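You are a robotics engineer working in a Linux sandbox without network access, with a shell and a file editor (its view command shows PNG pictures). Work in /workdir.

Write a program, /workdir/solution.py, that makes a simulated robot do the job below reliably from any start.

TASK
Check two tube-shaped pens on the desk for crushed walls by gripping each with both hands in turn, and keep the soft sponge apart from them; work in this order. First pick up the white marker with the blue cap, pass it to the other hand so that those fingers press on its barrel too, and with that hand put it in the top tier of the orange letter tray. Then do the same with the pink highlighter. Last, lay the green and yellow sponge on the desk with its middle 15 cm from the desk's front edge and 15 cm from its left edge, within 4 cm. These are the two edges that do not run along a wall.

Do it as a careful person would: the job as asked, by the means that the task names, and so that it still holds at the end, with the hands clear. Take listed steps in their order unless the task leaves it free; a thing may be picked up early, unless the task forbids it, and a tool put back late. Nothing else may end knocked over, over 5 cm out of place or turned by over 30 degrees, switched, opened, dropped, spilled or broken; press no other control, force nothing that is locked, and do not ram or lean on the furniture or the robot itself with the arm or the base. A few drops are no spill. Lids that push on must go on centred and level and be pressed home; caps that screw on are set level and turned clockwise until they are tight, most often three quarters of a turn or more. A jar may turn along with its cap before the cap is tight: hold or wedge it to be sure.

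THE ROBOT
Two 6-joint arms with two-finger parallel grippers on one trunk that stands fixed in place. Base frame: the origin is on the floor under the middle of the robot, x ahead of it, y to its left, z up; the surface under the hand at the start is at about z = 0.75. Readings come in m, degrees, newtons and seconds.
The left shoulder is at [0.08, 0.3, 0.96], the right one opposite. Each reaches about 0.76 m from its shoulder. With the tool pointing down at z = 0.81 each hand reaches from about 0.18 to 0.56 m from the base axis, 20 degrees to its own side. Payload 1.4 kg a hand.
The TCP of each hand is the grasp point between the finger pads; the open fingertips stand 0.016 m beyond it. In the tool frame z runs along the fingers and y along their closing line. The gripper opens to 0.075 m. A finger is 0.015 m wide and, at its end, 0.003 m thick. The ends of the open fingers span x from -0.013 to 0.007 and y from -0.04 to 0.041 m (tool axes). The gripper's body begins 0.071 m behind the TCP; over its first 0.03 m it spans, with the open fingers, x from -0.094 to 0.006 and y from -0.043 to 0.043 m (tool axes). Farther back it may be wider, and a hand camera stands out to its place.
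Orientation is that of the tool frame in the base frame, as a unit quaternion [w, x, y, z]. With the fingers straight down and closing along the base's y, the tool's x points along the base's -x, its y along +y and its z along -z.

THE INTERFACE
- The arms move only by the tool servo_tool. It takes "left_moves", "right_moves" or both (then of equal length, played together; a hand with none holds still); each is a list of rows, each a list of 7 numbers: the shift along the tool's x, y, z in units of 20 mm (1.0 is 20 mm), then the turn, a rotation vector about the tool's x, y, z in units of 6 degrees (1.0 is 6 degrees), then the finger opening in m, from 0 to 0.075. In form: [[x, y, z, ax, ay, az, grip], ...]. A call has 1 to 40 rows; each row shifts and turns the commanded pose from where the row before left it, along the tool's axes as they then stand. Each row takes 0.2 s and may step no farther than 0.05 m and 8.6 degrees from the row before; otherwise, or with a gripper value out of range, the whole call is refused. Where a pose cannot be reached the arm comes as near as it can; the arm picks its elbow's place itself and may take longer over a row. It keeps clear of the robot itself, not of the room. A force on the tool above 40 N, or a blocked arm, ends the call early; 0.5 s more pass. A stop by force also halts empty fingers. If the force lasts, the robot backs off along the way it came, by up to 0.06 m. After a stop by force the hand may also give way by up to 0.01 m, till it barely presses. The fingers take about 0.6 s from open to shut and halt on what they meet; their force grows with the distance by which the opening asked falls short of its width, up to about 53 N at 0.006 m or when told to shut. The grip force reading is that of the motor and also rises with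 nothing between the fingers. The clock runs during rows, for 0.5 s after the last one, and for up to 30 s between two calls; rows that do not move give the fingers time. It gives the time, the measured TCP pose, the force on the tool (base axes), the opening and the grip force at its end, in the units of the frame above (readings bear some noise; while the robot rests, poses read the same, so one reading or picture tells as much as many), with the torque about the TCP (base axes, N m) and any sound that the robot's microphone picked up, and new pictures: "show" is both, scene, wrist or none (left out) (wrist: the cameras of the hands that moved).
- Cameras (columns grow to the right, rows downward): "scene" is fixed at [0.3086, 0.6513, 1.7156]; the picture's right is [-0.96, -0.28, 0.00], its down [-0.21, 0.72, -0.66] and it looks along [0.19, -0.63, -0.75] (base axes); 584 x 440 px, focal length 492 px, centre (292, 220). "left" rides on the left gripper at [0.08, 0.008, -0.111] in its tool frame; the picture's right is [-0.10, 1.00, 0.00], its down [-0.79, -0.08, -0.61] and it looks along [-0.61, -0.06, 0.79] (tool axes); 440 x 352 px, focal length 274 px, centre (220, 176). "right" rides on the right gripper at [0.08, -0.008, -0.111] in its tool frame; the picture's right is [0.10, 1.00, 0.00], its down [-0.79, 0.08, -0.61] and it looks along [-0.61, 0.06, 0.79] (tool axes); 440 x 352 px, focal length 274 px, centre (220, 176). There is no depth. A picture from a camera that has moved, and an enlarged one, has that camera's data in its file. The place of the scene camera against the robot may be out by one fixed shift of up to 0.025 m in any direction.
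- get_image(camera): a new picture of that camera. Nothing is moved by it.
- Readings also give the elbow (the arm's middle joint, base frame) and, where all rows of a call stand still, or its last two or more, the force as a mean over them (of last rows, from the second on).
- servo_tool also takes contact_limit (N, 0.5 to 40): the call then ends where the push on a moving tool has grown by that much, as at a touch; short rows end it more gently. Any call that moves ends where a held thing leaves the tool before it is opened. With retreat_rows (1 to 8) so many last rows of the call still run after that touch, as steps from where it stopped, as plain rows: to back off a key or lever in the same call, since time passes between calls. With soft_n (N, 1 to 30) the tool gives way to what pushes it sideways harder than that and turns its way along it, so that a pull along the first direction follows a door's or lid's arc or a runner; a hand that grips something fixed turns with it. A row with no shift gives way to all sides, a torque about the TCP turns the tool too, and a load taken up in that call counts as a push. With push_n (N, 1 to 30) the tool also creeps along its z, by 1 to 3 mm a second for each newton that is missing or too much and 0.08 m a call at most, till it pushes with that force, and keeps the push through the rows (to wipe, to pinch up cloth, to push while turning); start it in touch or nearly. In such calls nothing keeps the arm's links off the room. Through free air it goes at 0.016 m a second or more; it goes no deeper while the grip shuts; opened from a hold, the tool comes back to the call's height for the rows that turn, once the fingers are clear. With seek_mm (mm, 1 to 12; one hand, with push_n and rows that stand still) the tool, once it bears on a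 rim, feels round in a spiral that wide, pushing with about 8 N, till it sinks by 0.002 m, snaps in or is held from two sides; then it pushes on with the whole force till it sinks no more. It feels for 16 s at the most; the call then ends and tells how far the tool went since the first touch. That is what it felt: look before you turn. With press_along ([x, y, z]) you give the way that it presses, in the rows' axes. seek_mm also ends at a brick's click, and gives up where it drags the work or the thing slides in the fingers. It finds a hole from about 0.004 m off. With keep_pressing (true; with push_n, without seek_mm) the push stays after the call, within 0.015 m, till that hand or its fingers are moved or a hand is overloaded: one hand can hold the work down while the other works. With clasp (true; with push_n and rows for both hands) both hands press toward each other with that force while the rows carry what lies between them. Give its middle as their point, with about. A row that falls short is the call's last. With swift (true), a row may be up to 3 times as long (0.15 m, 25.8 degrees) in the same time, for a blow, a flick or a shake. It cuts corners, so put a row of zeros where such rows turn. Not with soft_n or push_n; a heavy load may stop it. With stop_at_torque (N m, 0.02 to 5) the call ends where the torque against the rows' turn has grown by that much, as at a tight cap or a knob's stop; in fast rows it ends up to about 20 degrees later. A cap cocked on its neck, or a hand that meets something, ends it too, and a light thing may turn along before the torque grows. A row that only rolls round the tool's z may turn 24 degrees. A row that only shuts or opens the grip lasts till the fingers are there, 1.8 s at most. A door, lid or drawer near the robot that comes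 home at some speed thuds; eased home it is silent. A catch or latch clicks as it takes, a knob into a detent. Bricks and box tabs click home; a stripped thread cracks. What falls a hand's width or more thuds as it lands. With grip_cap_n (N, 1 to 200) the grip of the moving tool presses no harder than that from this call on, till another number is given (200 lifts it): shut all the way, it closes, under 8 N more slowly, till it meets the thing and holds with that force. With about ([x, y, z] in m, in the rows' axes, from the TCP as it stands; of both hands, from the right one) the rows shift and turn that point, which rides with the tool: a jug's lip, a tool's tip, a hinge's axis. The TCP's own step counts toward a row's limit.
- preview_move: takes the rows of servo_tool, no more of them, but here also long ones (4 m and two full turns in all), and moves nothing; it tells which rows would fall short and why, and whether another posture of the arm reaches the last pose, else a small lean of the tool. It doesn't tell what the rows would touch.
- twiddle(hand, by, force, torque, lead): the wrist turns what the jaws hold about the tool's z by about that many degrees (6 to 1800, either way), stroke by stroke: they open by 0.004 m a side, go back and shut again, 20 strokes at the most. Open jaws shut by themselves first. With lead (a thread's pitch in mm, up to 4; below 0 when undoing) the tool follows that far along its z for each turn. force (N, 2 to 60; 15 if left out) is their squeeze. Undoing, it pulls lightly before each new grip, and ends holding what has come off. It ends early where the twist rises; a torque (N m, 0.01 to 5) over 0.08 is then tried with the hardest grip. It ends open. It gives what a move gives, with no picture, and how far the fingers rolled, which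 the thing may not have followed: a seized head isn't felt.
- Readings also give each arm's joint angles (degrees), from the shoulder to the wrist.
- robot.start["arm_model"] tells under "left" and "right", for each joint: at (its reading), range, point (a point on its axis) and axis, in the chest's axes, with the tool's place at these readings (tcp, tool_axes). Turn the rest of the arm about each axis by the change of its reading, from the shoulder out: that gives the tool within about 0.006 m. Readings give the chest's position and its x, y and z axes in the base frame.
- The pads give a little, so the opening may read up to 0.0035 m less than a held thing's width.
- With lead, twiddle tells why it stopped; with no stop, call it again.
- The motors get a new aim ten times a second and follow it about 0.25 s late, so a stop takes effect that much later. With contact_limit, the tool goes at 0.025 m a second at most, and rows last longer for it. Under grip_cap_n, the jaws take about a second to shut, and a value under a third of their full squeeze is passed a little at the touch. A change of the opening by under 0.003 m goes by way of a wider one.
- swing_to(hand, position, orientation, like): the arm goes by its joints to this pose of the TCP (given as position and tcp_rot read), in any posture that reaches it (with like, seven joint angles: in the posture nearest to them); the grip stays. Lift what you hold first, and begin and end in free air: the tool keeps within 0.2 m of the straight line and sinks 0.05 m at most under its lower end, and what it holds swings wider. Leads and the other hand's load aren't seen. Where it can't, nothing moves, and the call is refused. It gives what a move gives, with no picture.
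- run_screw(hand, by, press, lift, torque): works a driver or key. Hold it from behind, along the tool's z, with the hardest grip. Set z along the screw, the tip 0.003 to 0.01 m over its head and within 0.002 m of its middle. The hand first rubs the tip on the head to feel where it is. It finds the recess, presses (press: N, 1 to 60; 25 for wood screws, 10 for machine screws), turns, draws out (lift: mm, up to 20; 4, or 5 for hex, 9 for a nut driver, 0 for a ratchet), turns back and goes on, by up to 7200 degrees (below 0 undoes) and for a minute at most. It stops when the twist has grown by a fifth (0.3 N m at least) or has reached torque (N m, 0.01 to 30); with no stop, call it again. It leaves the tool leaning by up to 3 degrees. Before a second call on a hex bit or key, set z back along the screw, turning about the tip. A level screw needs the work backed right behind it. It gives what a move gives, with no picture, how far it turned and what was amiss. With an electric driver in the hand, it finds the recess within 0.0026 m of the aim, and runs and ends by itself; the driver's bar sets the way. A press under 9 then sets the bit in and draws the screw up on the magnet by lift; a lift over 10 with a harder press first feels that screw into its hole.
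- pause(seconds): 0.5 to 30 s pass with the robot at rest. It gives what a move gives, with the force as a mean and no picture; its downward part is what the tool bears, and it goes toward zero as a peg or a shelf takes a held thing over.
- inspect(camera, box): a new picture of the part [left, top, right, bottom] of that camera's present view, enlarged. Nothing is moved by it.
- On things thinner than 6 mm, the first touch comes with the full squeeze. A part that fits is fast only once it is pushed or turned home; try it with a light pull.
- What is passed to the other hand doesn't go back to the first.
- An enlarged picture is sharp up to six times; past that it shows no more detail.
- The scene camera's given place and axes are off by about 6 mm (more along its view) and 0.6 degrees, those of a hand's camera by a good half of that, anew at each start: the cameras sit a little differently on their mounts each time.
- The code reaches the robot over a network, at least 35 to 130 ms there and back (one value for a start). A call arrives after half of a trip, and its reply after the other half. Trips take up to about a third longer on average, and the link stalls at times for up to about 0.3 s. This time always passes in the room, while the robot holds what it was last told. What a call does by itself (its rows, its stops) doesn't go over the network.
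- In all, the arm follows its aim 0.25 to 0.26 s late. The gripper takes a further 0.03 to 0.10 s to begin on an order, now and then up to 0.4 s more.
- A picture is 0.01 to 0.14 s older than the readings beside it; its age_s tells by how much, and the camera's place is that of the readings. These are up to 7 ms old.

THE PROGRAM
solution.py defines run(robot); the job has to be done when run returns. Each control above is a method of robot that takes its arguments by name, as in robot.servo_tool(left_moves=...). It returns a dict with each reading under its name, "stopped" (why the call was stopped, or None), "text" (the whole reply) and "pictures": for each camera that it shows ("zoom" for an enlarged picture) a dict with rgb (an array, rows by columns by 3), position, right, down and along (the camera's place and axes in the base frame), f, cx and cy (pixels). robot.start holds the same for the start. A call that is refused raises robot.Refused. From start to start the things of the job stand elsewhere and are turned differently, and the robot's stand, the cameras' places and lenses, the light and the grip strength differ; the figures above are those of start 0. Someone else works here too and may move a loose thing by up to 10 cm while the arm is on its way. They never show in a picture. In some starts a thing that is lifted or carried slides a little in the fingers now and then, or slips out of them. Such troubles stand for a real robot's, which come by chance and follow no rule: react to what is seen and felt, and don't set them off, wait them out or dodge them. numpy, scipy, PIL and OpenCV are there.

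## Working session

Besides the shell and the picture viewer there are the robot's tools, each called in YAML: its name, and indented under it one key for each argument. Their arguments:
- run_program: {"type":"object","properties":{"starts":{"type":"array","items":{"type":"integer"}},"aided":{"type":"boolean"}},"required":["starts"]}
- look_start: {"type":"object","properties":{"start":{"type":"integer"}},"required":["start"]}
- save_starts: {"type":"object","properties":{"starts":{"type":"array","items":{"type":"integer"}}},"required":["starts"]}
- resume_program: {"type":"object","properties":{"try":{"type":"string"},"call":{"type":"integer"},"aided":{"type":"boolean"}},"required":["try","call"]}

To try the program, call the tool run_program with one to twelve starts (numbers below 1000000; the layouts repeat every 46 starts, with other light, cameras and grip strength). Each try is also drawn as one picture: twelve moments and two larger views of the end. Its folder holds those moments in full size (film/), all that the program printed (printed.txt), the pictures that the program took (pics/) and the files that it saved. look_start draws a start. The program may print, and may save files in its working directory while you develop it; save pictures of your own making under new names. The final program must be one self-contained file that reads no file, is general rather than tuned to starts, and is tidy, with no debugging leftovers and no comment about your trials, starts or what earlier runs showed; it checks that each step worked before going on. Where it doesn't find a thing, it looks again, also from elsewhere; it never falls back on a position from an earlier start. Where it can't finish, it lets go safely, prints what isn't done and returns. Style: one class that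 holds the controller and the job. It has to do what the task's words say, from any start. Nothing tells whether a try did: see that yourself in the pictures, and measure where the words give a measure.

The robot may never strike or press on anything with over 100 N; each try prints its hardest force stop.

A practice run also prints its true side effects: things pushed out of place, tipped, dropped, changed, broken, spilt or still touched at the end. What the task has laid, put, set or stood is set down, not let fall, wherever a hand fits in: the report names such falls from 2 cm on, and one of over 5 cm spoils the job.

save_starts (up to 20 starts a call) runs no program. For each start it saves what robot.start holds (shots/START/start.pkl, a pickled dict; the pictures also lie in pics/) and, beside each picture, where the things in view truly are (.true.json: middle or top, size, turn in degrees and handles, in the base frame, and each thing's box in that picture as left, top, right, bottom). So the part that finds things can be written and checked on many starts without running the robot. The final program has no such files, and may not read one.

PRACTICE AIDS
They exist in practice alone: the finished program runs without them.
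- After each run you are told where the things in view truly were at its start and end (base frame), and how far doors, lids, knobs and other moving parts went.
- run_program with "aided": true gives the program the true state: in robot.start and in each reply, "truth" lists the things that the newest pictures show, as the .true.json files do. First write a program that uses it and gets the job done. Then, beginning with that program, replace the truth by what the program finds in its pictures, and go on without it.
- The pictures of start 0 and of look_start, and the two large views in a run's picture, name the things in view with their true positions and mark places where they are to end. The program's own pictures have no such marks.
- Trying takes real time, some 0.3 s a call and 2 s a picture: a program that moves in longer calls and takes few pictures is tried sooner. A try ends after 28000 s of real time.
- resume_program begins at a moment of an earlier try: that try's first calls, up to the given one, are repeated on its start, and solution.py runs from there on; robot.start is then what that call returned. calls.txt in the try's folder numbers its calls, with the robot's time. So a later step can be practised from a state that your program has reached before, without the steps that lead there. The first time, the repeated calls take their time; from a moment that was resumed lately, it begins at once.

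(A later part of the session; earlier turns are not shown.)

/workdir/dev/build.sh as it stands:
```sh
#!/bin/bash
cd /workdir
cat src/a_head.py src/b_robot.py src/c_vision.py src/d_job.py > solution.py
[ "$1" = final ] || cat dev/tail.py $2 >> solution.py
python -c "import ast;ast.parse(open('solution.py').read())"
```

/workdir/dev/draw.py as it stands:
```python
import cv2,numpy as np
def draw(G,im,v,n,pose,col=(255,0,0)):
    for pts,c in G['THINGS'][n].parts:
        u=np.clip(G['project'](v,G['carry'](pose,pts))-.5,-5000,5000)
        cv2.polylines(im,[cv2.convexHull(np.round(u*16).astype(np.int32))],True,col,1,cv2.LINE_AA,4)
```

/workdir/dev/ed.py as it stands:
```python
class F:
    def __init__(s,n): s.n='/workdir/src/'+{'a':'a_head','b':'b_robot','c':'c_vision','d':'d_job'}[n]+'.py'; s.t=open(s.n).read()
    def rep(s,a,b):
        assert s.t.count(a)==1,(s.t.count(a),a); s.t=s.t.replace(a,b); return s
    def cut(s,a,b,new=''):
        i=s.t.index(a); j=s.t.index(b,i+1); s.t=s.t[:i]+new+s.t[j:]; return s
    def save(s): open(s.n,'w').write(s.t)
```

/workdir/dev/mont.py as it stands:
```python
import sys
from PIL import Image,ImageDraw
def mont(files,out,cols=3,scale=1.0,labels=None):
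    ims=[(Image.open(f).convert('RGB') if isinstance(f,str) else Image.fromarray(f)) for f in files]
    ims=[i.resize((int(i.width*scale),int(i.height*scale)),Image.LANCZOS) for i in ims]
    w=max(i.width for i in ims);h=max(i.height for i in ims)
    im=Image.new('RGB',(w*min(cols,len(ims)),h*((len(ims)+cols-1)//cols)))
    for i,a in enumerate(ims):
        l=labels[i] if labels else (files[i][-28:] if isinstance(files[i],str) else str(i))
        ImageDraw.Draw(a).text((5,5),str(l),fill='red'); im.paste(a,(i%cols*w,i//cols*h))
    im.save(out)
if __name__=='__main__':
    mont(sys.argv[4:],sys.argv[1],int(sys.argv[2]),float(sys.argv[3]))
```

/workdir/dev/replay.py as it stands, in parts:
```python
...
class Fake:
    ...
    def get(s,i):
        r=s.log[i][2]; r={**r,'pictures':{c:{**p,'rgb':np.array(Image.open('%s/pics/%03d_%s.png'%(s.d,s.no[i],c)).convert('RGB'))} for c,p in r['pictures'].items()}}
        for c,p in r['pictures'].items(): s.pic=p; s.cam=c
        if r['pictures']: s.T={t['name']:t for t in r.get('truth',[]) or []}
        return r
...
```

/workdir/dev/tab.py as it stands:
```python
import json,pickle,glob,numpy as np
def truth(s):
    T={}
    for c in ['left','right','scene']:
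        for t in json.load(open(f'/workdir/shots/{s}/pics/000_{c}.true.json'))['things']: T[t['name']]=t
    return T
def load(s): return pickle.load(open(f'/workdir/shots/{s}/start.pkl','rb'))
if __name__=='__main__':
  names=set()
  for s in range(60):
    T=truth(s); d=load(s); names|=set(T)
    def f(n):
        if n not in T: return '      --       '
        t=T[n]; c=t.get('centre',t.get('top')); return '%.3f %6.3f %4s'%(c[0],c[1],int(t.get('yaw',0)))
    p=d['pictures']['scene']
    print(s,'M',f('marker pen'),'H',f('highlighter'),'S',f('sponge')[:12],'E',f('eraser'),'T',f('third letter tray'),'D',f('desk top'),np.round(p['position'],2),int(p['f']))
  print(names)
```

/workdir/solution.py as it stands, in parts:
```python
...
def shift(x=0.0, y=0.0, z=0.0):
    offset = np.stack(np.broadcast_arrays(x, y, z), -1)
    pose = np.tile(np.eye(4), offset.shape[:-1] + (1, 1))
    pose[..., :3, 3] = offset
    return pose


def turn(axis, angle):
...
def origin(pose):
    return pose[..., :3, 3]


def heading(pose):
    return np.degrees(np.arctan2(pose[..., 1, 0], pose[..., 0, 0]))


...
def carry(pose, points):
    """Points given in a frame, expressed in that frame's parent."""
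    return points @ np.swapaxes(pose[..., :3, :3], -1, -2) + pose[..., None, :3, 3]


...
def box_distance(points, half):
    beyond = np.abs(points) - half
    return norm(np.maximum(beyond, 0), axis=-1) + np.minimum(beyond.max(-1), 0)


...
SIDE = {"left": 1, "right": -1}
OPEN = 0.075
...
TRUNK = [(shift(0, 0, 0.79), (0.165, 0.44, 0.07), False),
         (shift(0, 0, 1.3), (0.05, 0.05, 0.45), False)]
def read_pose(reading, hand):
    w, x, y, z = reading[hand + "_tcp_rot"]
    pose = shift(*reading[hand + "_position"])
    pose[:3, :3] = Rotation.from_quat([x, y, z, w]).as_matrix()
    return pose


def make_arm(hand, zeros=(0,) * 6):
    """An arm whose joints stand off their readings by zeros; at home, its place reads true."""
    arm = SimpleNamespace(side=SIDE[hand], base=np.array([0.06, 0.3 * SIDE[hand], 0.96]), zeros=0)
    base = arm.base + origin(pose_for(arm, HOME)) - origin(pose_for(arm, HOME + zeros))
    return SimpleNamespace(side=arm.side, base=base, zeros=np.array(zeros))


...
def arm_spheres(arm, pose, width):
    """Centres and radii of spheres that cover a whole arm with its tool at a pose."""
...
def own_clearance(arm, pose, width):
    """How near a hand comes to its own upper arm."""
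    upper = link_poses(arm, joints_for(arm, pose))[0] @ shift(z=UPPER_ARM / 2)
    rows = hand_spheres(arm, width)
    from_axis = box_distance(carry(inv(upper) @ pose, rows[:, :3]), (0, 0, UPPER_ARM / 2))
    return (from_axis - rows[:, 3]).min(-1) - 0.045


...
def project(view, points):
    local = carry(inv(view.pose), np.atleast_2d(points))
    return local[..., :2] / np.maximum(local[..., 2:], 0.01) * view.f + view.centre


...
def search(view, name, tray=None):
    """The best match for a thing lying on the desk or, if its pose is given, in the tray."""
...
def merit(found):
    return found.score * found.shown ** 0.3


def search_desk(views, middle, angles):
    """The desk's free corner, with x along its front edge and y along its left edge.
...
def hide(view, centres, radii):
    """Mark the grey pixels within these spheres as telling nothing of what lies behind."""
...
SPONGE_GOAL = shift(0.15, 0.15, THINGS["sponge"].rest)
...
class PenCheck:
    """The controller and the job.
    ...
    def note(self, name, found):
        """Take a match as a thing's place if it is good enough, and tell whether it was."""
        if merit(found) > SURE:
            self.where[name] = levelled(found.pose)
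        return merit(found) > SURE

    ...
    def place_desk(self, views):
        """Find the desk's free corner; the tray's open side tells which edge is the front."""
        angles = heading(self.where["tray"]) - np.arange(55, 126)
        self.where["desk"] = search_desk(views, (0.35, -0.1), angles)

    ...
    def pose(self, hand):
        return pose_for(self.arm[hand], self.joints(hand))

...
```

```bash
cd /workdir; cat > dev/t32.py <<'E'
import json,sys,numpy as np,os
sys.path.insert(0,'/workdir');sys.path.insert(0,'/workdir/dev')
from solution import *
from tab import *
D=json.load(open('/workdir/dev/desks.json'))
NM={'marker':'marker pen','highlighter':'highlighter','sponge':'sponge','tray':'third letter tray'}
class R: pass
def one(s):
    k=D[str(s%46)]; C=shift(*k[:3])@turn('z',k[3]-.4)@shift(-1.207/2,-.981/2); T=truth(s)
    r=R(); r.start=load(s); j=PenCheck(r); v=j.scene
    for hand in SIDE:
        c,rr=arm_spheres(j.arm[hand],j.pose(hand),OPEN); hide(v,c[rr>.03],rr[rr>.03]+.02)
    f=search(v,'tray'); j.note('tray',f); line='%d unch%d tray %.2f'%(s,len(j.unchecked),merit(f))
    if 'tray' not in j.where: return line
    a=heading(j.where['tray'])-np.arange(55,126)
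    for m in((.35,-.1),origin(j.where['tray']@shift(-.5))):
        d=search_desk([v],m,a); line+=' d%d'%(1e3*norm(origin(d@SPONGE_GOAL)-origin(C@SPONGE_GOAL)))
    for n in('marker','highlighter','sponge'):
        f=search(v,n,j.where['tray']); t=T.get(NM[n])
        line+=' %s%.2f'%(n[0],merit(f))+('/%d'%(1e3*norm(origin(f.pose)-t['centre'])) if t and f.pose is not None else '')
    return line
if __name__=='__main__':
    from multiprocessing import Pool
    S=sorted(int(x) for x in os.listdir('/workdir/shots')); S=[s for s in S if s>=int(sys.argv[1])]
    for l in Pool(2).map(one,S): print(l)
E
OMP_NUM_THREADS=1 python dev/t32.py 20 | paste - -
```

```text
20 unch0 tray 0.92 d4 d13 m0.77/15 h0.82/12 s0.85/13	21 unch0 tray 0.94 d45 d42 m0.75/28 h0.87/36 s0.91/31
22 unch0 tray 0.86 d38 d40 m0.71/25 h0.88/22 s0.89/26	23 unch0 tray 0.98 d8 d6 m0.80/0 h0.83/3 s0.97/3
24 unch0 tray 0.89 d19 d20 m0.75/13 h0.89/16 s0.98/14	25 unch0 tray 0.97 d17 d18 m0.76/8 h0.85/12 s0.94/12
26 unch0 tray 0.92 d9 d10 m0.77/2 h0.85/3 s0.91/5	27 unch0 tray 0.92 d15 d20 m0.66/16 h0.85/18 s0.92/14
28 unch0 tray 0.96 d20 d21 m0.81/12 h0.78/19 s0.97/19	29 unch0 tray 0.96 d21 d19 m0.75/21 h0.86/23 s0.97/20
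30 unch0 tray 0.95 d9 d8 m0.77/5 h0.86/8 s0.94/7	31 unch0 tray 0.94 d28 d31 m0.77/21 h0.82/24 s0.93/25
32 unch0 tray 0.97 d16 d18 m0.82/19 h0.89/17 s0.97/20	33 unch0 tray 0.91 d15 d13 m0.80/8 h0.89/10 s0.76/8
34 unch0 tray 0.98 d7 d9 m0.80/11 h0.85/14 s0.94/14	35 unch0 tray 0.95 d8 d9 m0.82/5 h0.88/5 s0.94/7
36 unch0 tray 0.94 d18 d20 m0.75/18 h0.85/23 s0.88/14	37 unch0 tray 0.94 d16 d19 m0.75/28 h0.85/25 s0.97/24
38 unch0 tray 0.95 d19 d16 m0.75/15 h0.85/16 s0.94/16	39 unch0 tray 0.93 d47 d44 m0.72/35 h0.88/32 s0.97/34
40 unch0 tray 0.96 d37 d43 m0.79/33 h0.83/37 s0.98/39	41 unch0 tray 0.96 d36 d33 m0.77/22 h0.77/28 s0.90/29
42 unch0 tray 0.92 d12 d16 m0.79/5 h0.89/11 s0.97/9	43 unch0 tray 0.90 d34 d32 m0.71/23 h0.55/21 s0.65/14
44 unch0 tray 0.98 d12 d9 m0.84/6 h0.90/9 s0.81/5	45 unch0 tray 0.95 d24 d26 m0.74/17 h0.75/24 s0.96/17
46 unch1 tray 0.97 d16 d11 m0.84/8 h0.83/11 s0.94/6	47 unch0 tray 0.98 d2 d5 m0.80/9 h0.87/6 s0.96/7
48 unch0 tray 0.95 d36 d36 m0.75/27 h0.80/32 s0.98/31	49 unch0 tray 0.94 d10 d10 m0.72/3 h0.82/4 s0.95/4
50 unch0 tray 0.98 d5 d5 m0.72/6 h0.84/7 s0.89/6	51 unch0 tray 0.90 d16 d11 m0.77/10 h0.80/7 s0.88/7
52 unch0 tray 0.97 d4 d6 m0.81/5 h0.84/1 s0.91/4	53 unch0 tray 0.89 d33 d34 m0.00 h0.62/51 s0.75/45
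54 unch0 tray 0.87 d24 d24 m0.24/32 h0.83/27 s0.92/32	55 unch0 tray 0.92 d16 d20 m0.75/4 h0.77/5 s0.80/3
56 unch0 tray 0.97 d23 d23 m0.77/19 h0.85/20 s0.95/17	57 unch0 tray 0.94 d5 d6 m0.78/2 h0.80/3 s0.94/3
58 unch0 tray 0.88 d21 d18 m0.68/16 h0.85/14 s0.81/18	59 unch0 tray 0.96 d48 d47 m0.72/33 h0.88/31 s0.97/35
100 unch0 tray 0.97 d9 d16 m0.67/13 h0.88/13 s0.97/13	101 unch0 tray 0.96 d5 d6 m0.76/2 h0.85/3 s0.91/7
102 unch0 tray 0.87 d302 d269 m0.72/40 h0.86/39 s0.90/50	103 unch0 tray 0.97 d16 d20 m0.74/15 h0.84/14 s0.98/12
104 unch0 tray 0.97 d18 d19 m0.81/13 h0.72/15 s0.98/13	105 unch0 tray 0.95 d22 d18 m0.76/13 h0.89/11 s0.96/16
106 unch0 tray 0.93 d32 d37 m0.76/18 h0.87/26 s0.97/22	107 unch0 tray 0.91 d34 d31 m0.75/19 h0.80/30 s0.93/25
108 unch0 tray 0.97 d22 d24 m0.80/21 h0.87/21 s0.95/20	109 unch1 tray 0.97 d15 d16 m0.78/17 h0.89/17 s0.95/21
110 unch0 tray 0.94 d29 d26 m0.75/31 h0.85/30 s0.98/24	111 unch0 tray 0.99 d6 d4 m0.68/3 h0.89/5 s0.97/0
112 unch0 tray 0.94 d21 d15 m0.82/14 h0.87/13 s0.97/16	113 unch0 tray 0.94 d8 d6 m0.63/16 h0.84/15 s0.62/12
114 unch0 tray 0.94 d21 d21 m0.73/26 h0.86/26 s0.70/31	115 unch0 tray 0.96 d27 d27 m0.82/21 h0.82/23 s0.96/18
116 unch0 tray 0.93 d19 d20 m0.76/11 h0.88/16 s0.95/14	117 unch0 tray 0.96 d7 d6 m0.79/3 h0.87/4 s0.93/6
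118 unch0 tray 0.92 d24 d28 m0.76/21 h0.88/19 s0.85/24	119 unch0 tray 0.97 d13 d9 m0.67/5 h0.77/9 s0.97/13
```

```bash
cd /workdir; python - <<'E'
import sys; sys.path.insert(0,'dev')
from ed import F
F('d').rep('''        angles = heading(self.where["tray"]) - np.arange(55, 126)
        self.where["desk"] = search_desk(views, (0.35, -0.1), angles)
''','''        tray = self.where["tray"]
        self.where["desk"] = search_desk(views, origin(tray @ shift(-0.5)),
                                         heading(tray) - np.arange(55, 126))
''').save()
E
python dev/mont.py v/m.png 3 0.75 shots/102/pics/000_scene.png shots/53/pics/000_scene.png shots/54/pics/000_scene.png; python -c "
import json;print(json.load(open('/workdir/shots/102/pics/000_scene.json')))" | cut -c1-400
```

```text
{'position': [-0.1805, -1.2188, 1.9132], 'right': [0.8923, -0.4514, 0.0], 'down': [-0.2516, -0.4973, -0.8303], 'along': [0.3748, 0.7409, -0.5574], 'f': 604.4, 'cx': 292.0, 'cy': 220.0, 'age_s': 0.045}
```

View /workdir/v/m.png

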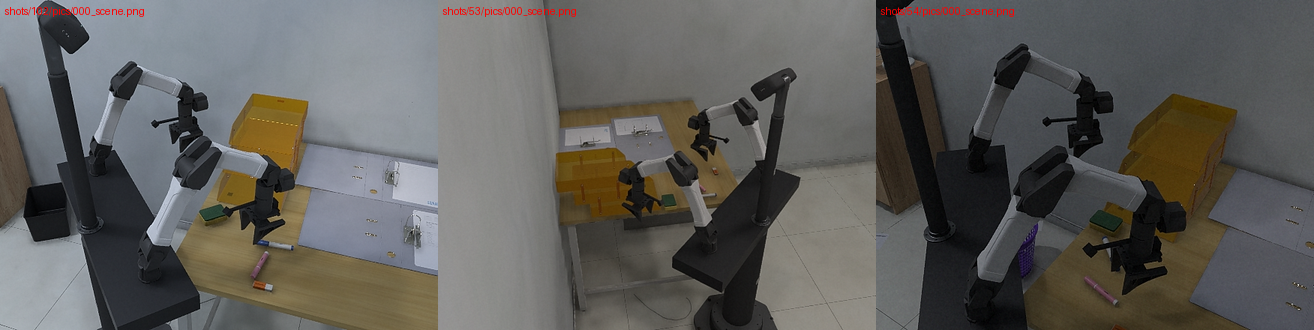

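```bash
cd /workdir; dev/build.sh dev; python - <<'E'
import sys; sys.path.insert(0,'/workdir/dev'); sys.argv=['',0]
from t32 import *
from PIL import Image
s=102
r=R(); r.start=load(s); j=PenCheck(r); v=j.scene; print(j.cast)
for hand in SIDE:
    c,rr=arm_spheres(j.arm[hand],j.pose(hand),OPEN); hide(v,c[rr>.03],rr[rr>.03]+.02)
f=search(v,'tray'); j.note('tray',f); print(origin(f.pose),heading(f.pose),truth(s)['third letter tray']['top']); j.place_desk([v]); d=j.where['desk']; print(origin(d),heading(d))
im=r.start['pictures']['scene']['rgb'].copy()
p=project(v,carry(d,np.array([[.5,0,0],[0,0,0],[0,.5,0]]))).astype(np.int32); cv2.polylines(im,[p],False,(255,0,0),1)
from draw import draw
import solution
draw(vars(solution),im,v,'tray',f.pose,(0,0,255))
w=(np.dstack([v.colours['wood']*v.clear,v.clear*.5,v.colours['orange']])*255).astype(np.uint8)
Image.fromarray(np.hstack([im,w])).save('/workdir/v/m.png')
E
```

```text
{'left': array([-0.04084253,  0.05679607], dtype=float32), 'right': array([0.00196087, 0.02407908], dtype=float32), 'scene': array([-0.05333376,  0.06568861], dtype=float32)}
[0.83833395 0.26848986 0.934     ] -132.5996308246986 [0.778, 0.18, 0.934]
[0.56448038 0.16840391 0.75      ] 172.40036917530142
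```

View /workdir/v/m.png

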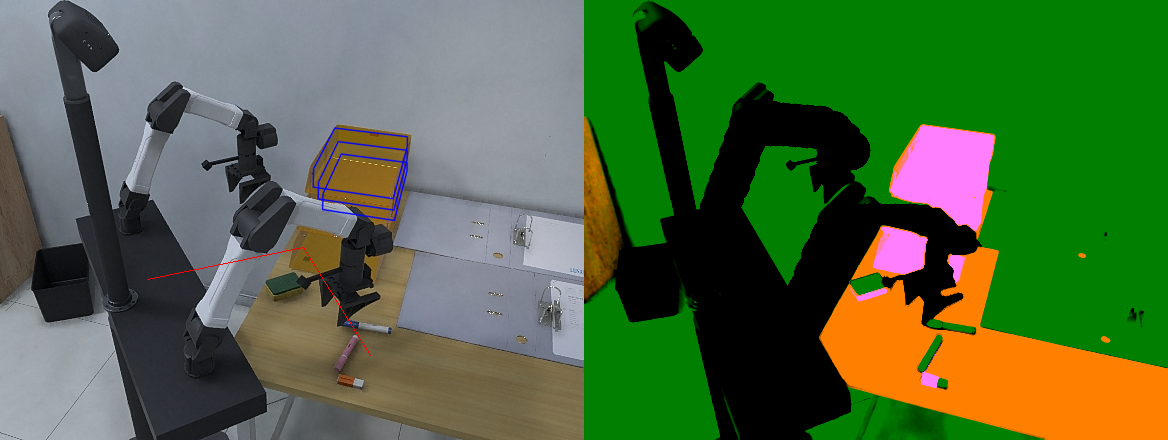

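```bash
cd /workdir; python - <<'E'
import sys; sys.path.insert(0,'dev')
from ed import F
F('c').rep('''            poses = shift(*place) @ turn("z", np.arange(0, 360, 12)) @ shift(*-anchor)
''','''            angles = np.degrees(np.arctan2(place[1], place[0])) + np.arange(-spread, spread, 12)
            poses = shift(*place) @ turn("z", angles) @ shift(*-anchor)
''').rep('''    guesses = []
''','''    # The tray stands open toward the robot; other things may lie any way round.
    spread = 78 if name == "tray" else 180
    guesses = []
''').save()
E
dev/build.sh dev; sed -i "s/for m in((.35,-.1),origin(j.where\['tray'\]@shift(-.5))):/line+=' e%d a%d'%(1e3*norm(origin(f.pose)-T['third letter tray']['top']),heading(f.pose)-90-T['third letter tray']['yaw'])\n    for m in(origin(j.where['tray']@shift(-.5)),):/" dev/t32.py; OMP_NUM_THREADS=1 python dev/t32.py 0 > /tmp/o.txt; awk '{e=substr($5,2)+0; a=substr($6,2)+0; d=substr($7,2)+0; m=substr($8,2,4)+0; h=substr($9,2,4)+0; s=substr($10,2,4)+0; if (e>35||a>3||a<-3||d>45||m<.6||h<.6||s<.6) print}' /tmp/o.txt; wc -l /tmp/o.txt; grep "^102" /tmp/o.txt
```

```text
40 unch0 tray 0.96 e40 a0 d42 m0.79/33 h0.83/37 s0.97/39
43 unch0 tray 0.90 e11 a0 d32 m0.71/22 h0.56/22 s0.65/14
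53 unch0 tray 0.89 e39 a0 d35 m0.00 h0.64/51 s0.75/45
54 unch0 tray 0.87 e34 a0 d25 m0.24/32 h0.84/27 s0.93/32
59 unch0 tray 0.96 e27 a0 d47 m0.73/34 h0.88/31 s0.97/35
102 unch0 tray 0.81 e61 a0 d29 m0.72/40 h0.87/39 s0.90/49
80 /tmp/o.txt
102 unch0 tray 0.81 e61 a0 d29 m0.72/40 h0.87/39 s0.90/49
```

run_program:
  starts: [102,53,54,55,58,51]
  aided: true

```text
start 102: the program ran to its end; ended at 485 s after 176 calls; force stops 0; side effects: none; picture: runs/033_start102/film.png
truly, at the start (base frame, m): marker pen middle [0.522, -0.276, 0.759], turned 140.0 degrees; third letter tray top [0.778, 0.18, 0.934], turned -46.0 degrees; highlighter middle [0.428, -0.334, 0.758], turned -144.0 degrees; sponge middle [0.397, -0.043, 0.766]; desk top top [0.894, -0.306, 0.75], turned -45.0 degrees; eraser middle [0.39, -0.416, 0.756], turned -45.0 degrees; lower front tray link middle [0.643, 0.047, 0.825], turned to 0.0 degrees (shut 0.0, open 39.0); upper front tray link middle [0.696, 0.1, 0.914], turned to 0.0 degrees (shut 0.0, open 39.0); three-tier letter tray middle [0.672, 0.076, 0.784], turned -46.0 degrees; second tray tier middle [0.741, 0.144, 0.856], turned to 0.0 degrees (shut 0.0, open 39.0); lower rear tray link middle [0.765, 0.167, 0.825], turned to 0.0 degrees (shut 0.0, open 39.0); third tray tier middle [0.794, 0.196, 0.945], turned to 0.0 degrees (shut 0.0, open 39.0); upper rear tray link middle [0.818, 0.219, 0.914], turned to 0.0 degrees (shut 0.0, open 39.0); voucher file cover middle [0.818, -0.282, 0.752], turned to -0.0 degrees (shut 101.0, open 0.0)
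truly, at the end (base frame, m): marker pen middle [0.75, 0.084, 0.944], turned 3.0 degrees; third letter tray top [0.778, 0.181, 0.934], turned -46.0 degrees; highlighter middle [0.709, 0.144, 0.943], turned 25.0 degrees; sponge middle [0.326, -0.23, 0.766]; desk top top [0.894, -0.306, 0.75], turned -45.0 degrees
truly, parts that move: lower front tray link turns from 0 (shut) to 39 (open) degrees: 0 at the start, 0 to 0 on the way, 0 at the end; upper front tray link turns from 0 (shut) to 39 (open) degrees: 0 at the start, 0 to 0 on the way, 0 at the end; second tray tier turns from 0 (shut) to 39 (open) degrees: 0 at the start, 0 to 0 on the way, 0 at the end; lower rear tray link turns from 0 (shut) to 39 (open) degrees: 0 at the start, 0 to 0 on the way, 0 at the end; third tray tier turns from 0 (shut) to 39 (open) degrees: 0 at the start, 0 to 0 on the way, 0 at the end; upper rear tray link turns from 0 (shut) to 39 (open) degrees: 0 at the start, 0 to 0 on the way, 0 at the end; voucher file cover turns from 101 (shut) to 0 (open) degrees: -0 at the start, -0 to -0 on the way, -0 at the end; bill file cover turns from 101 (shut) to 0 (open) degrees: -0 at the start, -0 to -0 on the way, -0 at the end
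All done.

start 53: the program ran to its end; ended at 576 s after 195 calls; force stops 0; side effects: none; picture: runs/033_start53/film.png
truly, at the start (base frame, m): marker pen middle [0.322, -0.119, 0.759], turned 44.0 degrees; third letter tray top [0.773, 0.241, 0.934], turned -46.0 degrees; highlighter middle [0.392, -0.184, 0.758], turned 154.0 degrees; sponge middle [0.441, 0.04, 0.766]; desk top top [0.894, -0.306, 0.75], turned -45.0 degrees; eraser middle [0.384, -0.356, 0.756], turned -45.0 degrees; lower front tray link middle [0.637, 0.108, 0.825], turned to 0.0 degrees (shut 0.0, open 39.0); upper front tray link middle [0.69, 0.16, 0.914], turned to 0.0 degrees (shut 0.0, open 39.0); three-tier letter tray middle [0.666, 0.137, 0.784], turned -46.0 degrees; second tray tier middle [0.735, 0.205, 0.856], turned to 0.0 degrees (shut 0.0, open 39.0); lower rear tray link middle [0.759, 0.228, 0.825], turned to 0.0 degrees (shut 0.0, open 39.0); third tray tier middle [0.789, 0.257, 0.945], turned to 0.0 degrees (shut 0.0, open 39.0); upper rear tray link middle [0.812, 0.28, 0.914], turned to 0.0 degrees (shut 0.0, open 39.0); voucher file cover middle [0.818, -0.282, 0.752], turned to -0.0 degrees (shut 101.0, open 0.0)
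truly, at the end (base frame, m): marker pen middle [0.738, 0.158, 0.943], turned 10.0 degrees; third letter tray top [0.773, 0.241, 0.934], turned -46.0 degrees; highlighter middle [0.681, 0.218, 0.943], turned 35.0 degrees; desk top top [0.894, -0.306, 0.75], turned -45.0 degrees
truly, parts that move: lower front tray link turns from 0 (shut) to 39 (open) degrees: 0 at the start, 0 to 0 on the way, 0 at the end; upper front tray link turns from 0 (shut) to 39 (open) degrees: 0 at the start, 0 to 0 on the way, 0 at the end; second tray tier turns from 0 (shut) to 39 (open) degrees: 0 at the start, 0 to 0 on the way, 0 at the end; lower rear tray link turns from 0 (shut) to 39 (open) degrees: 0 at the start, 0 to 0 on the way, 0 at the end; third tray tier turns from 0 (shut) to 39 (open) degrees: 0 at the start, 0 to 0 on the way, 0 at the end; upper rear tray link turns from 0 (shut) to 39 (open) degrees: 0 at the start, 0 to 0 on the way, 0 at the end; voucher file cover turns from 101 (shut) to 0 (open) degrees: -0 at the start, -0 to -0 on the way, -0 at the end; bill file cover turns from 101 (shut) to 0 (open) degrees: -0 at the start, -0 to -0 on the way, -0 at the end
All done.

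start 54: the program ran to its end; ended at 508 s after 179 calls; force stops 0; side effects: none; picture: runs/033_start54/film.png
truly, at the start (base frame, m): marker pen middle [0.434, -0.098, 0.759], turned -88.0 degrees; third letter tray top [0.784, 0.23, 0.934], turned -46.0 degrees; highlighter middle [0.372, -0.225, 0.758], turned 121.0 degrees; sponge middle [0.453, 0.028, 0.766]; desk top top [0.894, -0.306, 0.75], turned -45.0 degrees; eraser middle [0.396, -0.368, 0.756], turned -45.0 degrees; lower front tray link middle [0.648, 0.097, 0.825], turned to 0.0 degrees (shut 0.0, open 39.0); upper front tray link middle [0.701, 0.149, 0.914], turned to 0.0 degrees (shut 0.0, open 39.0); three-tier letter tray middle [0.678, 0.126, 0.784], turned -46.0 degrees; second tray tier middle [0.747, 0.193, 0.856], turned to 0.0 degrees (shut 0.0, open 39.0); lower rear tray link middle [0.77, 0.217, 0.825], turned to 0.0 degrees (shut 0.0, open 39.0); third tray tier middle [0.8, 0.246, 0.945], turned to 0.0 degrees (shut 0.0, open 39.0); upper rear tray link middle [0.823, 0.269, 0.914], turned to 0.0 degrees (shut 0.0, open 39.0); voucher file cover middle [0.818, -0.282, 0.752], turned to -0.0 degrees (shut 101.0, open 0.0)
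truly, at the end (base frame, m): marker pen middle [0.761, 0.129, 0.943], turned 13.0 degrees; third letter tray top [0.784, 0.23, 0.934], turned -46.0 degrees; highlighter middle [0.709, 0.2, 0.943], turned 36.0 degrees; sponge middle [0.329, -0.223, 0.766]; desk top top [0.894, -0.306, 0.75], turned -45.0 degrees
truly, parts that move: lower front tray link turns from 0 (shut) to 39 (open) degrees: 0 at the start, 0 to 0 on the way, 0 at the end; upper front tray link turns from 0 (shut) to 39 (open) degrees: 0 at the start, 0 to 0 on the way, 0 at the end; second tray tier turns from 0 (shut) to 39 (open) degrees: 0 at the start, 0 to 0 on the way, 0 at the end; lower rear tray link turns from 0 (shut) to 39 (open) degrees: 0 at the start, 0 to 0 on the way, 0 at the end; third tray tier turns from 0 (shut) to 39 (open) degrees: 0 at the start, 0 to 0 on the way, 0 at the end; upper rear tray link turns from 0 (shut) to 39 (open) degrees: 0 at the start, 0 to 0 on the way, 0 at the end; voucher file cover turns from 101 (shut) to 0 (open) degrees: -0 at the start, -0 to -0 on the way, -0 at the end; bill file cover turns from 101 (shut) to 0 (open) degrees: -0 at the start, -0 to -0 on the way, -0 at the end
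All done.

start 55: the program ran to its end; ended at 568 s after 220 calls; force stops 0; side effects: none; picture: runs/033_start55/film.png
truly, at the start (base frame, m): marker pen middle [0.494, -0.199, 0.759], turned -78.0 degrees; third letter tray top [0.783, 0.16, 0.934], turned -46.0 degrees; highlighter middle [0.257, -0.201, 0.758], turned 62.0 degrees; sponge middle [0.394, -0.064, 0.766]; desk top top [0.894, -0.377, 0.75], turned -45.0 degrees; eraser middle [0.395, -0.437, 0.756], turned -45.0 degrees; lower front tray link middle [0.648, 0.027, 0.825], turned to 0.0 degrees (shut 0.0, open 39.0); upper front tray link middle [0.701, 0.079, 0.914], turned to 0.0 degrees (shut 0.0, open 39.0); three-tier letter tray middle [0.677, 0.056, 0.784], turned -46.0 degrees; second tray tier middle [0.746, 0.123, 0.856], turned to 0.0 degrees (shut 0.0, open 39.0); lower rear tray link middle [0.77, 0.147, 0.825], turned to 0.0 degrees (shut 0.0, open 39.0); third tray tier middle [0.799, 0.176, 0.945], turned to 0.0 degrees (shut 0.0, open 39.0); upper rear tray link middle [0.823, 0.199, 0.914], turned to 0.0 degrees (shut 0.0, open 39.0); voucher file cover middle [0.818, -0.353, 0.752], turned to -0.0 degrees (shut 101.0, open 0.0)
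truly, at the end (base frame, m): marker pen middle [0.747, 0.067, 0.942], turned 8.0 degrees; third letter tray top [0.783, 0.16, 0.934], turned -45.0 degrees; highlighter middle [0.714, 0.12, 0.942], turned 37.0 degrees; sponge middle [0.329, -0.299, 0.766]; desk top top [0.894, -0.377, 0.75], turned -45.0 degrees
truly, parts that move: lower front tray link turns from 0 (shut) to 39 (open) degrees: 0 at the start, 0 to 0 on the way, 0 at the end; upper front tray link turns from 0 (shut) to 39 (open) degrees: 0 at the start, 0 to 0 on the way, 0 at the end; second tray tier turns from 0 (shut) to 39 (open) degrees: 0 at the start, 0 to 0 on the way, 0 at the end; lower rear tray link turns from 0 (shut) to 39 (open) degrees: 0 at the start, 0 to 0 on the way, 0 at the end; third tray tier turns from 0 (shut) to 39 (open) degrees: 0 at the start, 0 to 0 on the way, 0 at the end; upper rear tray link turns from 0 (shut) to 39 (open) degrees: 0 at the start, 0 to 0 on the way, 0 at the end; voucher file cover turns from 101 (shut) to 0 (open) degrees: -0 at the start, -0 to -0 on the way, -0 at the end; bill file cover turns from 101 (shut) to 0 (open) degrees: -0 at the start, -0 to -0 on the way, -0 at the end
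Trouble in passing the highlighter into the top tier: the right arm fell short
Trouble in passing the highlighter into the top tier: the right arm fell short
All done.

start 58: the program ran to its end; ended at 565 s after 213 calls; force stops 0; side effects: none; picture: runs/033_start58/film.png
truly, at the start (base frame, m): marker pen middle [0.481, -0.236, 0.759], turned 25.0 degrees; third letter tray top [0.715, 0.118, 0.934], turned -46.0 degrees; highlighter middle [0.279, -0.24, 0.758], turned 54.0 degrees; sponge middle [0.436, -0.141, 0.766]; desk top top [0.858, -0.342, 0.75], turned -45.0 degrees; eraser middle [0.327, -0.479, 0.756], turned -45.0 degrees; lower front tray link middle [0.58, -0.016, 0.825], turned to 0.0 degrees (shut 0.0, open 39.0); upper front tray link middle [0.633, 0.037, 0.914], turned to 0.0 degrees (shut 0.0, open 39.0); second tray tier middle [0.678, 0.081, 0.856], turned to 0.0 degrees (shut 0.0, open 39.0); lower rear tray link middle [0.702, 0.104, 0.825], turned to 0.0 degrees (shut 0.0, open 39.0); three-tier letter tray middle [0.609, 0.013, 0.784], turned -46.0 degrees; third tray tier middle [0.731, 0.133, 0.945], turned to 0.0 degrees (shut 0.0, open 39.0); upper rear tray link middle [0.755, 0.156, 0.914], turned to 0.0 degrees (shut 0.0, open 39.0); voucher file cover middle [0.783, -0.318, 0.752], turned to -0.0 degrees (shut 101.0, open 0.0)
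truly, at the end (base frame, m): marker pen middle [0.684, 0.046, 0.942], turned 18.0 degrees; third letter tray top [0.715, 0.118, 0.934], turned -46.0 degrees; highlighter middle [0.646, 0.094, 0.943], turned 23.0 degrees; sponge middle [0.294, -0.267, 0.766]; desk top top [0.858, -0.342, 0.75], turned -45.0 degrees; eraser middle [0.327, -0.479, 0.756], turned -45.0 degrees
truly, parts that move: lower front tray link turns from 0 (shut) to 39 (open) degrees: 0 at the start, 0 to 0 on the way, 0 at the end; upper front tray link turns from 0 (shut) to 39 (open) degrees: 0 at the start, 0 to 0 on the way, 0 at the end; second tray tier turns from 0 (shut) to 39 (open) degrees: 0 at the start, 0 to 0 on the way, 0 at the end; lower rear tray link turns from 0 (shut) to 39 (open) degrees: 0 at the start, 0 to 0 on the way, 0 at the end; third tray tier turns from 0 (shut) to 39 (open) degrees: 0 at the start, 0 to 0 on the way, 0 at the end; upper rear tray link turns from 0 (shut) to 39 (open) degrees: 0 at the start, 0 to 0 on the way, 0 at the end; voucher file cover turns from 101 (shut) to 0 (open) degrees: -0 at the start, -0 to -0 on the way, -0 at the end; bill file cover turns from 101 (shut) to 0 (open) degrees: -0 at the start, -0 to -0 on the way, -0 at the end
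Trouble in passing the highlighter into the top tier: no way to grip the highlighter
All done.

start 51: the program ran to its end; ended at 495 s after 178 calls; force stops 0; side effects: none; picture: runs/033_start51/film.png
truly, at the start (base frame, m): marker pen middle [0.456, -0.233, 0.759], turned -61.0 degrees; third letter tray top [0.763, 0.166, 0.934], turned -46.0 degrees; highlighter middle [0.398, -0.334, 0.758], turned -105.0 degrees; sponge middle [0.482, -0.133, 0.766]; desk top top [0.894, -0.306, 0.75], turned -45.0 degrees; eraser middle [0.375, -0.431, 0.756], turned -45.0 degrees; upper front tray link middle [0.681, 0.085, 0.914], turned to 0.0 degrees (shut 0.0, open 39.0); lower front tray link middle [0.628, 0.032, 0.825], turned to 0.0 degrees (shut 0.0, open 39.0); second tray tier middle [0.726, 0.129, 0.856], turned to 0.0 degrees (shut 0.0, open 39.0); three-tier letter tray middle [0.657, 0.061, 0.784], turned -46.0 degrees; lower rear tray link middle [0.75, 0.152, 0.825], turned to 0.0 degrees (shut 0.0, open 39.0); third tray tier middle [0.779, 0.181, 0.945], turned to 0.0 degrees (shut 0.0, open 39.0); upper rear tray link middle [0.803, 0.205, 0.914], turned to 0.0 degrees (shut 0.0, open 39.0); voucher file cover middle [0.818, -0.282, 0.752], turned to -0.0 degrees (shut 101.0, open 0.0)
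truly, at the end (base frame, m): marker pen middle [0.724, 0.085, 0.942], turned 19.0 degrees; third letter tray top [0.763, 0.166, 0.934], turned -46.0 degrees; highlighter middle [0.685, 0.131, 0.942], turned 26.0 degrees; sponge middle [0.334, -0.225, 0.766]; desk top top [0.894, -0.306, 0.75], turned -45.0 degrees; eraser middle [0.375, -0.431, 0.756], turned -45.0 degrees
truly, parts that move: upper front tray link turns from 0 (shut) to 39 (open) degrees: 0 at the start, 0 to 0 on the way, 0 at the end; lower front tray link turns from 0 (shut) to 39 (open) degrees: 0 at the start, 0 to 0 on the way, 0 at the end; second tray tier turns from 0 (shut) to 39 (open) degrees: 0 at the start, 0 to 0 on the way, 0 at the end; lower rear tray link turns from 0 (shut) to 39 (open) degrees: 0 at the start, 0 to 0 on the way, 0 at the end; third tray tier turns from 0 (shut) to 39 (open) degrees: 0 at the start, 0 to 0 on the way, 0 at the end; upper rear tray link turns from 0 (shut) to 39 (open) degrees: 0 at the start, 0 to 0 on the way, 0 at the end; voucher file cover turns from 101 (shut) to 0 (open) degrees: -0 at the start, -0 to -0 on the way, -0 at the end; bill file cover turns from 101 (shut) to 0 (open) degrees: -0 at the start, -0 to -0 on the way, -0 at the end
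All done.
```

```bash
cd /workdir; python dev/sum.py 033; (python dev/replay.py 033_start55 -m | cut -c1-120 > /tmp/a.txt)& (python dev/replay.py 033_start58 | cut -c1-120 > /tmp/b.txt); wait; grep -B5 -A2 "fell short" /tmp/a.txt; grep ARMS /tmp/a.txt; echo; grep -B5 -A6 "no way" /tmp/b.txt; python - <<'E'
import pickle,re
L=pickle.load(open('/workdir/runs/033_start55/log.pkl','rb'))
for i,l in enumerate(L):
    if 'short' in l[2].get('text',''): print(i,[x[:420] for x in l[2]['text'].split('\n') if 'short' in x], l[2]['right_joint angles'])
E
```

```text
033_start51 L5 493s m[-84 -31   8] h[-80  29   8] tray0 sponge[ 3 -1 16] 
033_start53 L7 574s m[-83 -35   9] h[-82  47   9] tray0 sponge[  2 -11  16] 
033_start54 L8 506s m[-87 -57   9] h[-75  31   9] tray0 sponge[-2 -4 16] 
033_start55 L9 566s m[-91 -40   8] h[-77  21   8] tray0 sponge[ 1 -7 16] 
033_start58 L12 563s m[-72 -30   8] h[-66  31   9] tray0 sponge[ 4 -8 16] 
033_start102 L10 483s m[-88 -50  10] h[-75  21   9] tray1 sponge[  1 -11  16] 
105 rise.settle r n3 [ 253 -203  820] moved [ 0 -1 27] F[ 1  0 -2] w39.6/0  
106 pick.travel r n8 [ 214 -245  844] moved [-42 -45  21] F[ 1  2 -1] w74.7/0  
107   fit right high s0.94 v0.92 d [-1  0  0  0  0  0] err [-2  0 -1] -1
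107   search right high s0.94 v0.92 at [ 211 -248  758] 60 err [-2  0 -1] -1
108 pick.settle r n5 [ 211 -246  835] moved [-2  0 -9] F[0 1 2] w39.6/0  
110 PRINT Trouble in passing the highlighter into the top tier: the right arm fell short
111 stand_aside.travel r n38 [  21 -539 1076] moved [-190 -293  241] F[ 0 -1 -2] w39.6/0  
112   search scene high s0.83 v0.88 at [ 212 -249  758] 62 err [-2 -2 -1] 0
--
113 pick highlighter right give
114 pick.travel r n37 [ 214 -248  845] moved [ 193  291 -234] F[ 1 -1  2] w74.7/0  
115   fit right high s0.95 v0.91 d [1 1 0 0 0 0] err [-2  0 -1] 0
115   search right high s0.95 v0.91 at [ 212 -247  758] 61 err [-2  0 -1] 0
116 pick.settle r n5 [ 212 -248  835] moved [-1  0 -9] F[0 0 2] w39.6/0  
118 PRINT Trouble in passing the highlighter into the top tier: the right arm fell short
119 stand_aside.travel r n38 [  21 -540 1076] moved [-191 -292  241] F[ 0 -1 -3] w39.6/0  
120   search scene high s0.83 v0.89 at [ 212 -249  758] 62 err [-2 -1 -1] 0
 56 ARMS {'right': array([ 0. , -0.1, -0.8,  1.1, -0.4,  2.1]), 'left': array([ 0. ,  1.7,  0.1, -2. , -0.3,  0.8])} [39

106 pick highlighter right give
108   fit right high s0.95 v0.90 d [ 1 -6  0  0  0  5] err [0 0 0] 4
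108   search right high s0.95 v0.90 at [ 279 -240  758] 58 err [0 0 0] 4
110   fit right high s0.00 v0.00 d [0 0 0 0 0 0] err [ 70 -47   0] -2
110   search right high s0.95 v0.97 at [ 208 -198  758] 66 err [-1 -6  0] 5
110 PRINT Trouble in passing the highlighter into the top tier: no way to grip the highlighter
113   search scene high s0.83 v0.89 at [ 203 -190  758] 60 err [-6  3  0] 0
114   search zoom high s0.90 v0.95 at [ 203 -189  758] 60 err [-5  4  0] 0
114 pick highlighter right move
116   fit right high s0.96 v0.61 d [ -1 -10   0   0   0   6] err [ 4 -2  0] 4
116   search right high s0.95 v0.61 at [ 212 -194  758] 65 err [ 4 -2  0] 4
118   fit right high s0.95 v0.68 d [ 0  0  0  0  0 -1] err [ 4 -2  0] 4
108 ["right hand out of reach, approached as far as the arm can: row 2 (row 2: the arm would meet the robot's body; short by 0.004 m and 0.0 degrees)"] [29.0, -6.0, 0.0, 145.4, 41.1, 90.5, -34.7]
116 ["right hand out of reach, approached as far as the arm can: row 2 (row 2: the arm would meet the robot's body; short by 0.003 m and 0.0 degrees)"] [28.2, -6.6, 0.0, 145.8, 40.6, 90.3, -35.1]
```

```bash
cd /workdir; python - <<'E'
import pickle,re,sys,glob
sys.path.insert(0,'/workdir')
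from solution import *
np.set_printoptions(precision=3,suppress=True)
def gaps(h,p,w):
    a=make_arm(h); c,r=arm_spheres(a,p,w); outer=norm(c-a.base,axis=-1)>.1
    g=np.where(outer,box_distance(carry(inv(TRUNK[0][0]),c),TRUNK[0][1])-r,1); k=g.argmin()
    return g[k],c[k],r[k],own_clearance(a,p,w)
L=pickle.load(open('/workdir/runs/033_start55/log.pkl','rb'))
for i in (107,108,116):
    print(i,gaps('right',read_pose(L[i][2],'right'),L[i][2]['right_width']))
print(np.round(L[108][1]['right_moves'],2))
o=[]
for d in sorted(glob.glob('runs/02[3-9]*')+glob.glob('runs/03*')):
    try: L=pickle.load(open(d+'/log.pkl','rb'))
    except Exception: continue
    for i,l in enumerate(L):
        if l[0]=='servo_tool':
            h='left' if 'left_moves' in l[1] else 'right'; g=gaps(h,read_pose(l[2],h),l[2][h+'_width'])
            if g[0]<.02 or 'body' in l[2]['text']: o.append((round(g[0],3),d[5:],i,g[1],g[2],round(g[3],3),'BODY' if 'body' in l[2]['text'] else ''))
seen=set()
for x in sorted(o,key=lambda x:x[0]):
    if x[-1] or (x[1],x[4]) not in seen: print(*x); seen.add((x[1],x[4]))
E
```

```text
Traceback (most recent call last):
  File "<stdin>", line 11, in <module>
  File "/workdir/solution.py", line 196, in read_pose
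    w, x, y, z = reading[hand + "_tcp_rot"]
                 ~~~~~~~^^^^^^^^^^^^^^^^^^^
KeyError: 'right_tcp_rot'
```

```bash
cd /workdir; cat > dev/t33.py <<'E'
import pickle,re,sys,glob
sys.path.insert(0,'/workdir')
from solution import *
np.set_printoptions(precision=3,suppress=True)
def gaps(h,p,w):
    a=make_arm(h); c,r=arm_spheres(a,p,w); outer=norm(c-a.base,axis=-1)>.1
    g=np.where(outer,box_distance(carry(inv(TRUNK[0][0]),c),TRUNK[0][1])-r,1); k=g.argmin()
    return round(g[k],4),c[k],r[k],round(own_clearance(a,p,w),3)
L=pickle.load(open('/workdir/runs/033_start55/log.pkl','rb'))
for i in (106,108,116):
    print(i,*gaps('right',read_pose(L[i][2],'right'),L[i][2]['right_width']),L[i][2]['right_position'])
print(np.round(L[108][1]['right_moves'],2)[:3],len(L[108][1]['right_moves']))
o=[]
for d in sorted(glob.glob('runs/02[3-9]*')+glob.glob('runs/03*')):
    try: L=pickle.load(open(d+'/log.pkl','rb'))
    except Exception: continue
    for i,l in enumerate(L):
        if l[0]=='servo_tool':
            h='left' if 'left_moves' in l[1] else 'right'; g=gaps(h,read_pose(l[2],h),l[2][h+'_width'])
            if g[0]<.02 or 'body' in l[2]['text']: o.append((round(g[0],3),d[5:],i,g[1],g[2],round(g[3],3),'BODY' if 'body' in l[2]['text'] else ''))
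seen=set()
for x in sorted(o,key=lambda x:x[0]):
    if x[-1] or (x[1],x[4]) not in seen: print(*x); seen.add((x[1],x[4]))
E
python dev/t33.py
```

```text
106 0.0068 [ 0.175 -0.225  0.868] 0.006 0.048 [0.2152, -0.2439, 0.8448]
108 0.0146 [ 0.181 -0.231  0.873] 0.006 0.046 [0.212, -0.2458, 0.8357]
116 0.0155 [ 0.183 -0.233  0.873] 0.006 0.047 [0.2134, -0.2475, 0.8358]
[[ 0.01  0.07  0.18 -0.08  0.09 -0.04  0.04]
 [ 0.05  0.01  0.58 -0.01 -0.    0.04  0.04]
 [ 0.05  0.01  0.58 -0.01 -0.    0.04  0.04]] 5
-0.003 026_start48 207 [ 0.175 -0.109  0.872] 0.018 0.235 BODY
-0.0 026_start48 199 [ 0.178 -0.109  0.872] 0.018 0.235 BODY
0.005 032_start153 131 [ 0.179 -0.241  0.878] 0.018 0.08 
0.007 033_start55 106 [ 0.175 -0.225  0.868] 0.006 0.048 
0.009 024_start29 103 [ 0.183 -0.334  0.881] 0.018 0.071 
0.01 023_start24 177 [0.193 0.175 0.823] 0.018 0.139 
0.01 024_start30 108 [ 0.157 -0.278  0.888] 0.018 0.044 
0.013 031_start140 140 [ 0.175 -0.206  0.889] 0.018 0.084 
0.013 032_start162 137 [0.196 0.168 0.821] 0.018 0.139 
0.014 026_start47 105 [ 0.197 -0.28   0.856] 0.018 0.097 
0.014 028_start53 142 [0.195 0.016 0.87 ] 0.018 0.223 
0.014 031_start139 119 [ 0.197 -0.282  0.855] 0.018 0.097 
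0.015 028_start47 105 [ 0.198 -0.28   0.857] 0.018 0.096 
0.015 033_start55 108 [ 0.181 -0.231  0.873] 0.006 0.046 BODY
0.016 023_start22 77 [ 0.199 -0.022  0.829] 0.018 0.199 
0.016 033_start55 116 [ 0.183 -0.233  0.873] 0.006 0.047 BODY
0.018 030_start157 76 [0.201 0.042 0.829] 0.018 0.19 
0.018 032_start154 77 [0.201 0.015 0.824] 0.018 0.193 
0.018 033_start58 117 [ 0.188 -0.134  0.864] 0.006 0.078 
0.02 032_start150 116 [0.203 0.031 0.821] 0.018 0.176 
0.069 023_start24 84 [0.229 0.298 0.893] 0.0025 -0.001 BODY
0.106 023_start24 41 [0.2   0.236 0.962] 0.0015 0.003 BODY
```

```bash
cd /workdir; sed -i "s/c,r=arm_spheres(a,p,w)/c,r=arm_spheres(a,p,OPEN)/; s/g\[0\]<.02 /g[0]<.012 /" dev/t33.py; python dev/t33.py | tail -n +7; cat dev/t31.py | head -30
```

```text
-0.003 026_start48 207 [ 0.175 -0.109  0.872] 0.018 0.235 BODY
-0.0 026_start48 199 [ 0.178 -0.109  0.872] 0.018 0.235 BODY
0.001 033_start55 108 [ 0.172 -0.227  0.86 ] 0.006 0.046 BODY
0.001 033_start58 121 [ 0.172 -0.127  0.833] 0.006 0.089 
0.002 033_start55 116 [ 0.173 -0.228  0.859] 0.006 0.047 BODY
0.005 032_start153 109 [ 0.176 -0.156  0.833] 0.006 0.094 
0.005 032_start153 131 [ 0.179 -0.241  0.878] 0.018 0.08 
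0.009 024_start29 103 [ 0.183 -0.334  0.881] 0.018 0.071 
0.01 023_start24 177 [0.193 0.175 0.823] 0.018 0.139 
0.01 024_start30 108 [ 0.157 -0.278  0.888] 0.018 0.044 
0.011 025_start37 126 [ 0.182 -0.265  0.832] 0.006 0.089 
0.011 031_start139 115 [ 0.182 -0.164  0.859] 0.006 0.08 
0.069 023_start24 84 [0.229 0.298 0.893] 0.0025 -0.001 BODY
0.106 023_start24 41 [0.2   0.236 0.962] 0.0015 0.003 BODY
from plan import *
DESK=json.load(open('desks.json'))
for s in range(0,46,4):
    j=job(s); k=DESK[str(s)]; j.where['desk']=shift(*k[:3])@turn('z',k[3]-.4)@shift(-1.207/2,-.981/2); line=str(s)
    for pen in PENS:
        sc=j.rate_grips(pen,'right','give'); del j.where[pen]
        j.load=SimpleNamespace(name=pen,hand='right',use='give',pose=inv(grasps(pen,'give')[1][sc.argmax()]),troubles=0); t=time.time()
        g,h=j.plan_handover(pen); p=g@j.load.pose; line+=' | %s r%.2f in%.2f %.1fs'%(origin(p).round(2),norm((origin(p)-j.arm['left'].base)[:2]),j.inland(p),time.time()-t); j.load=None
    print(line)
```

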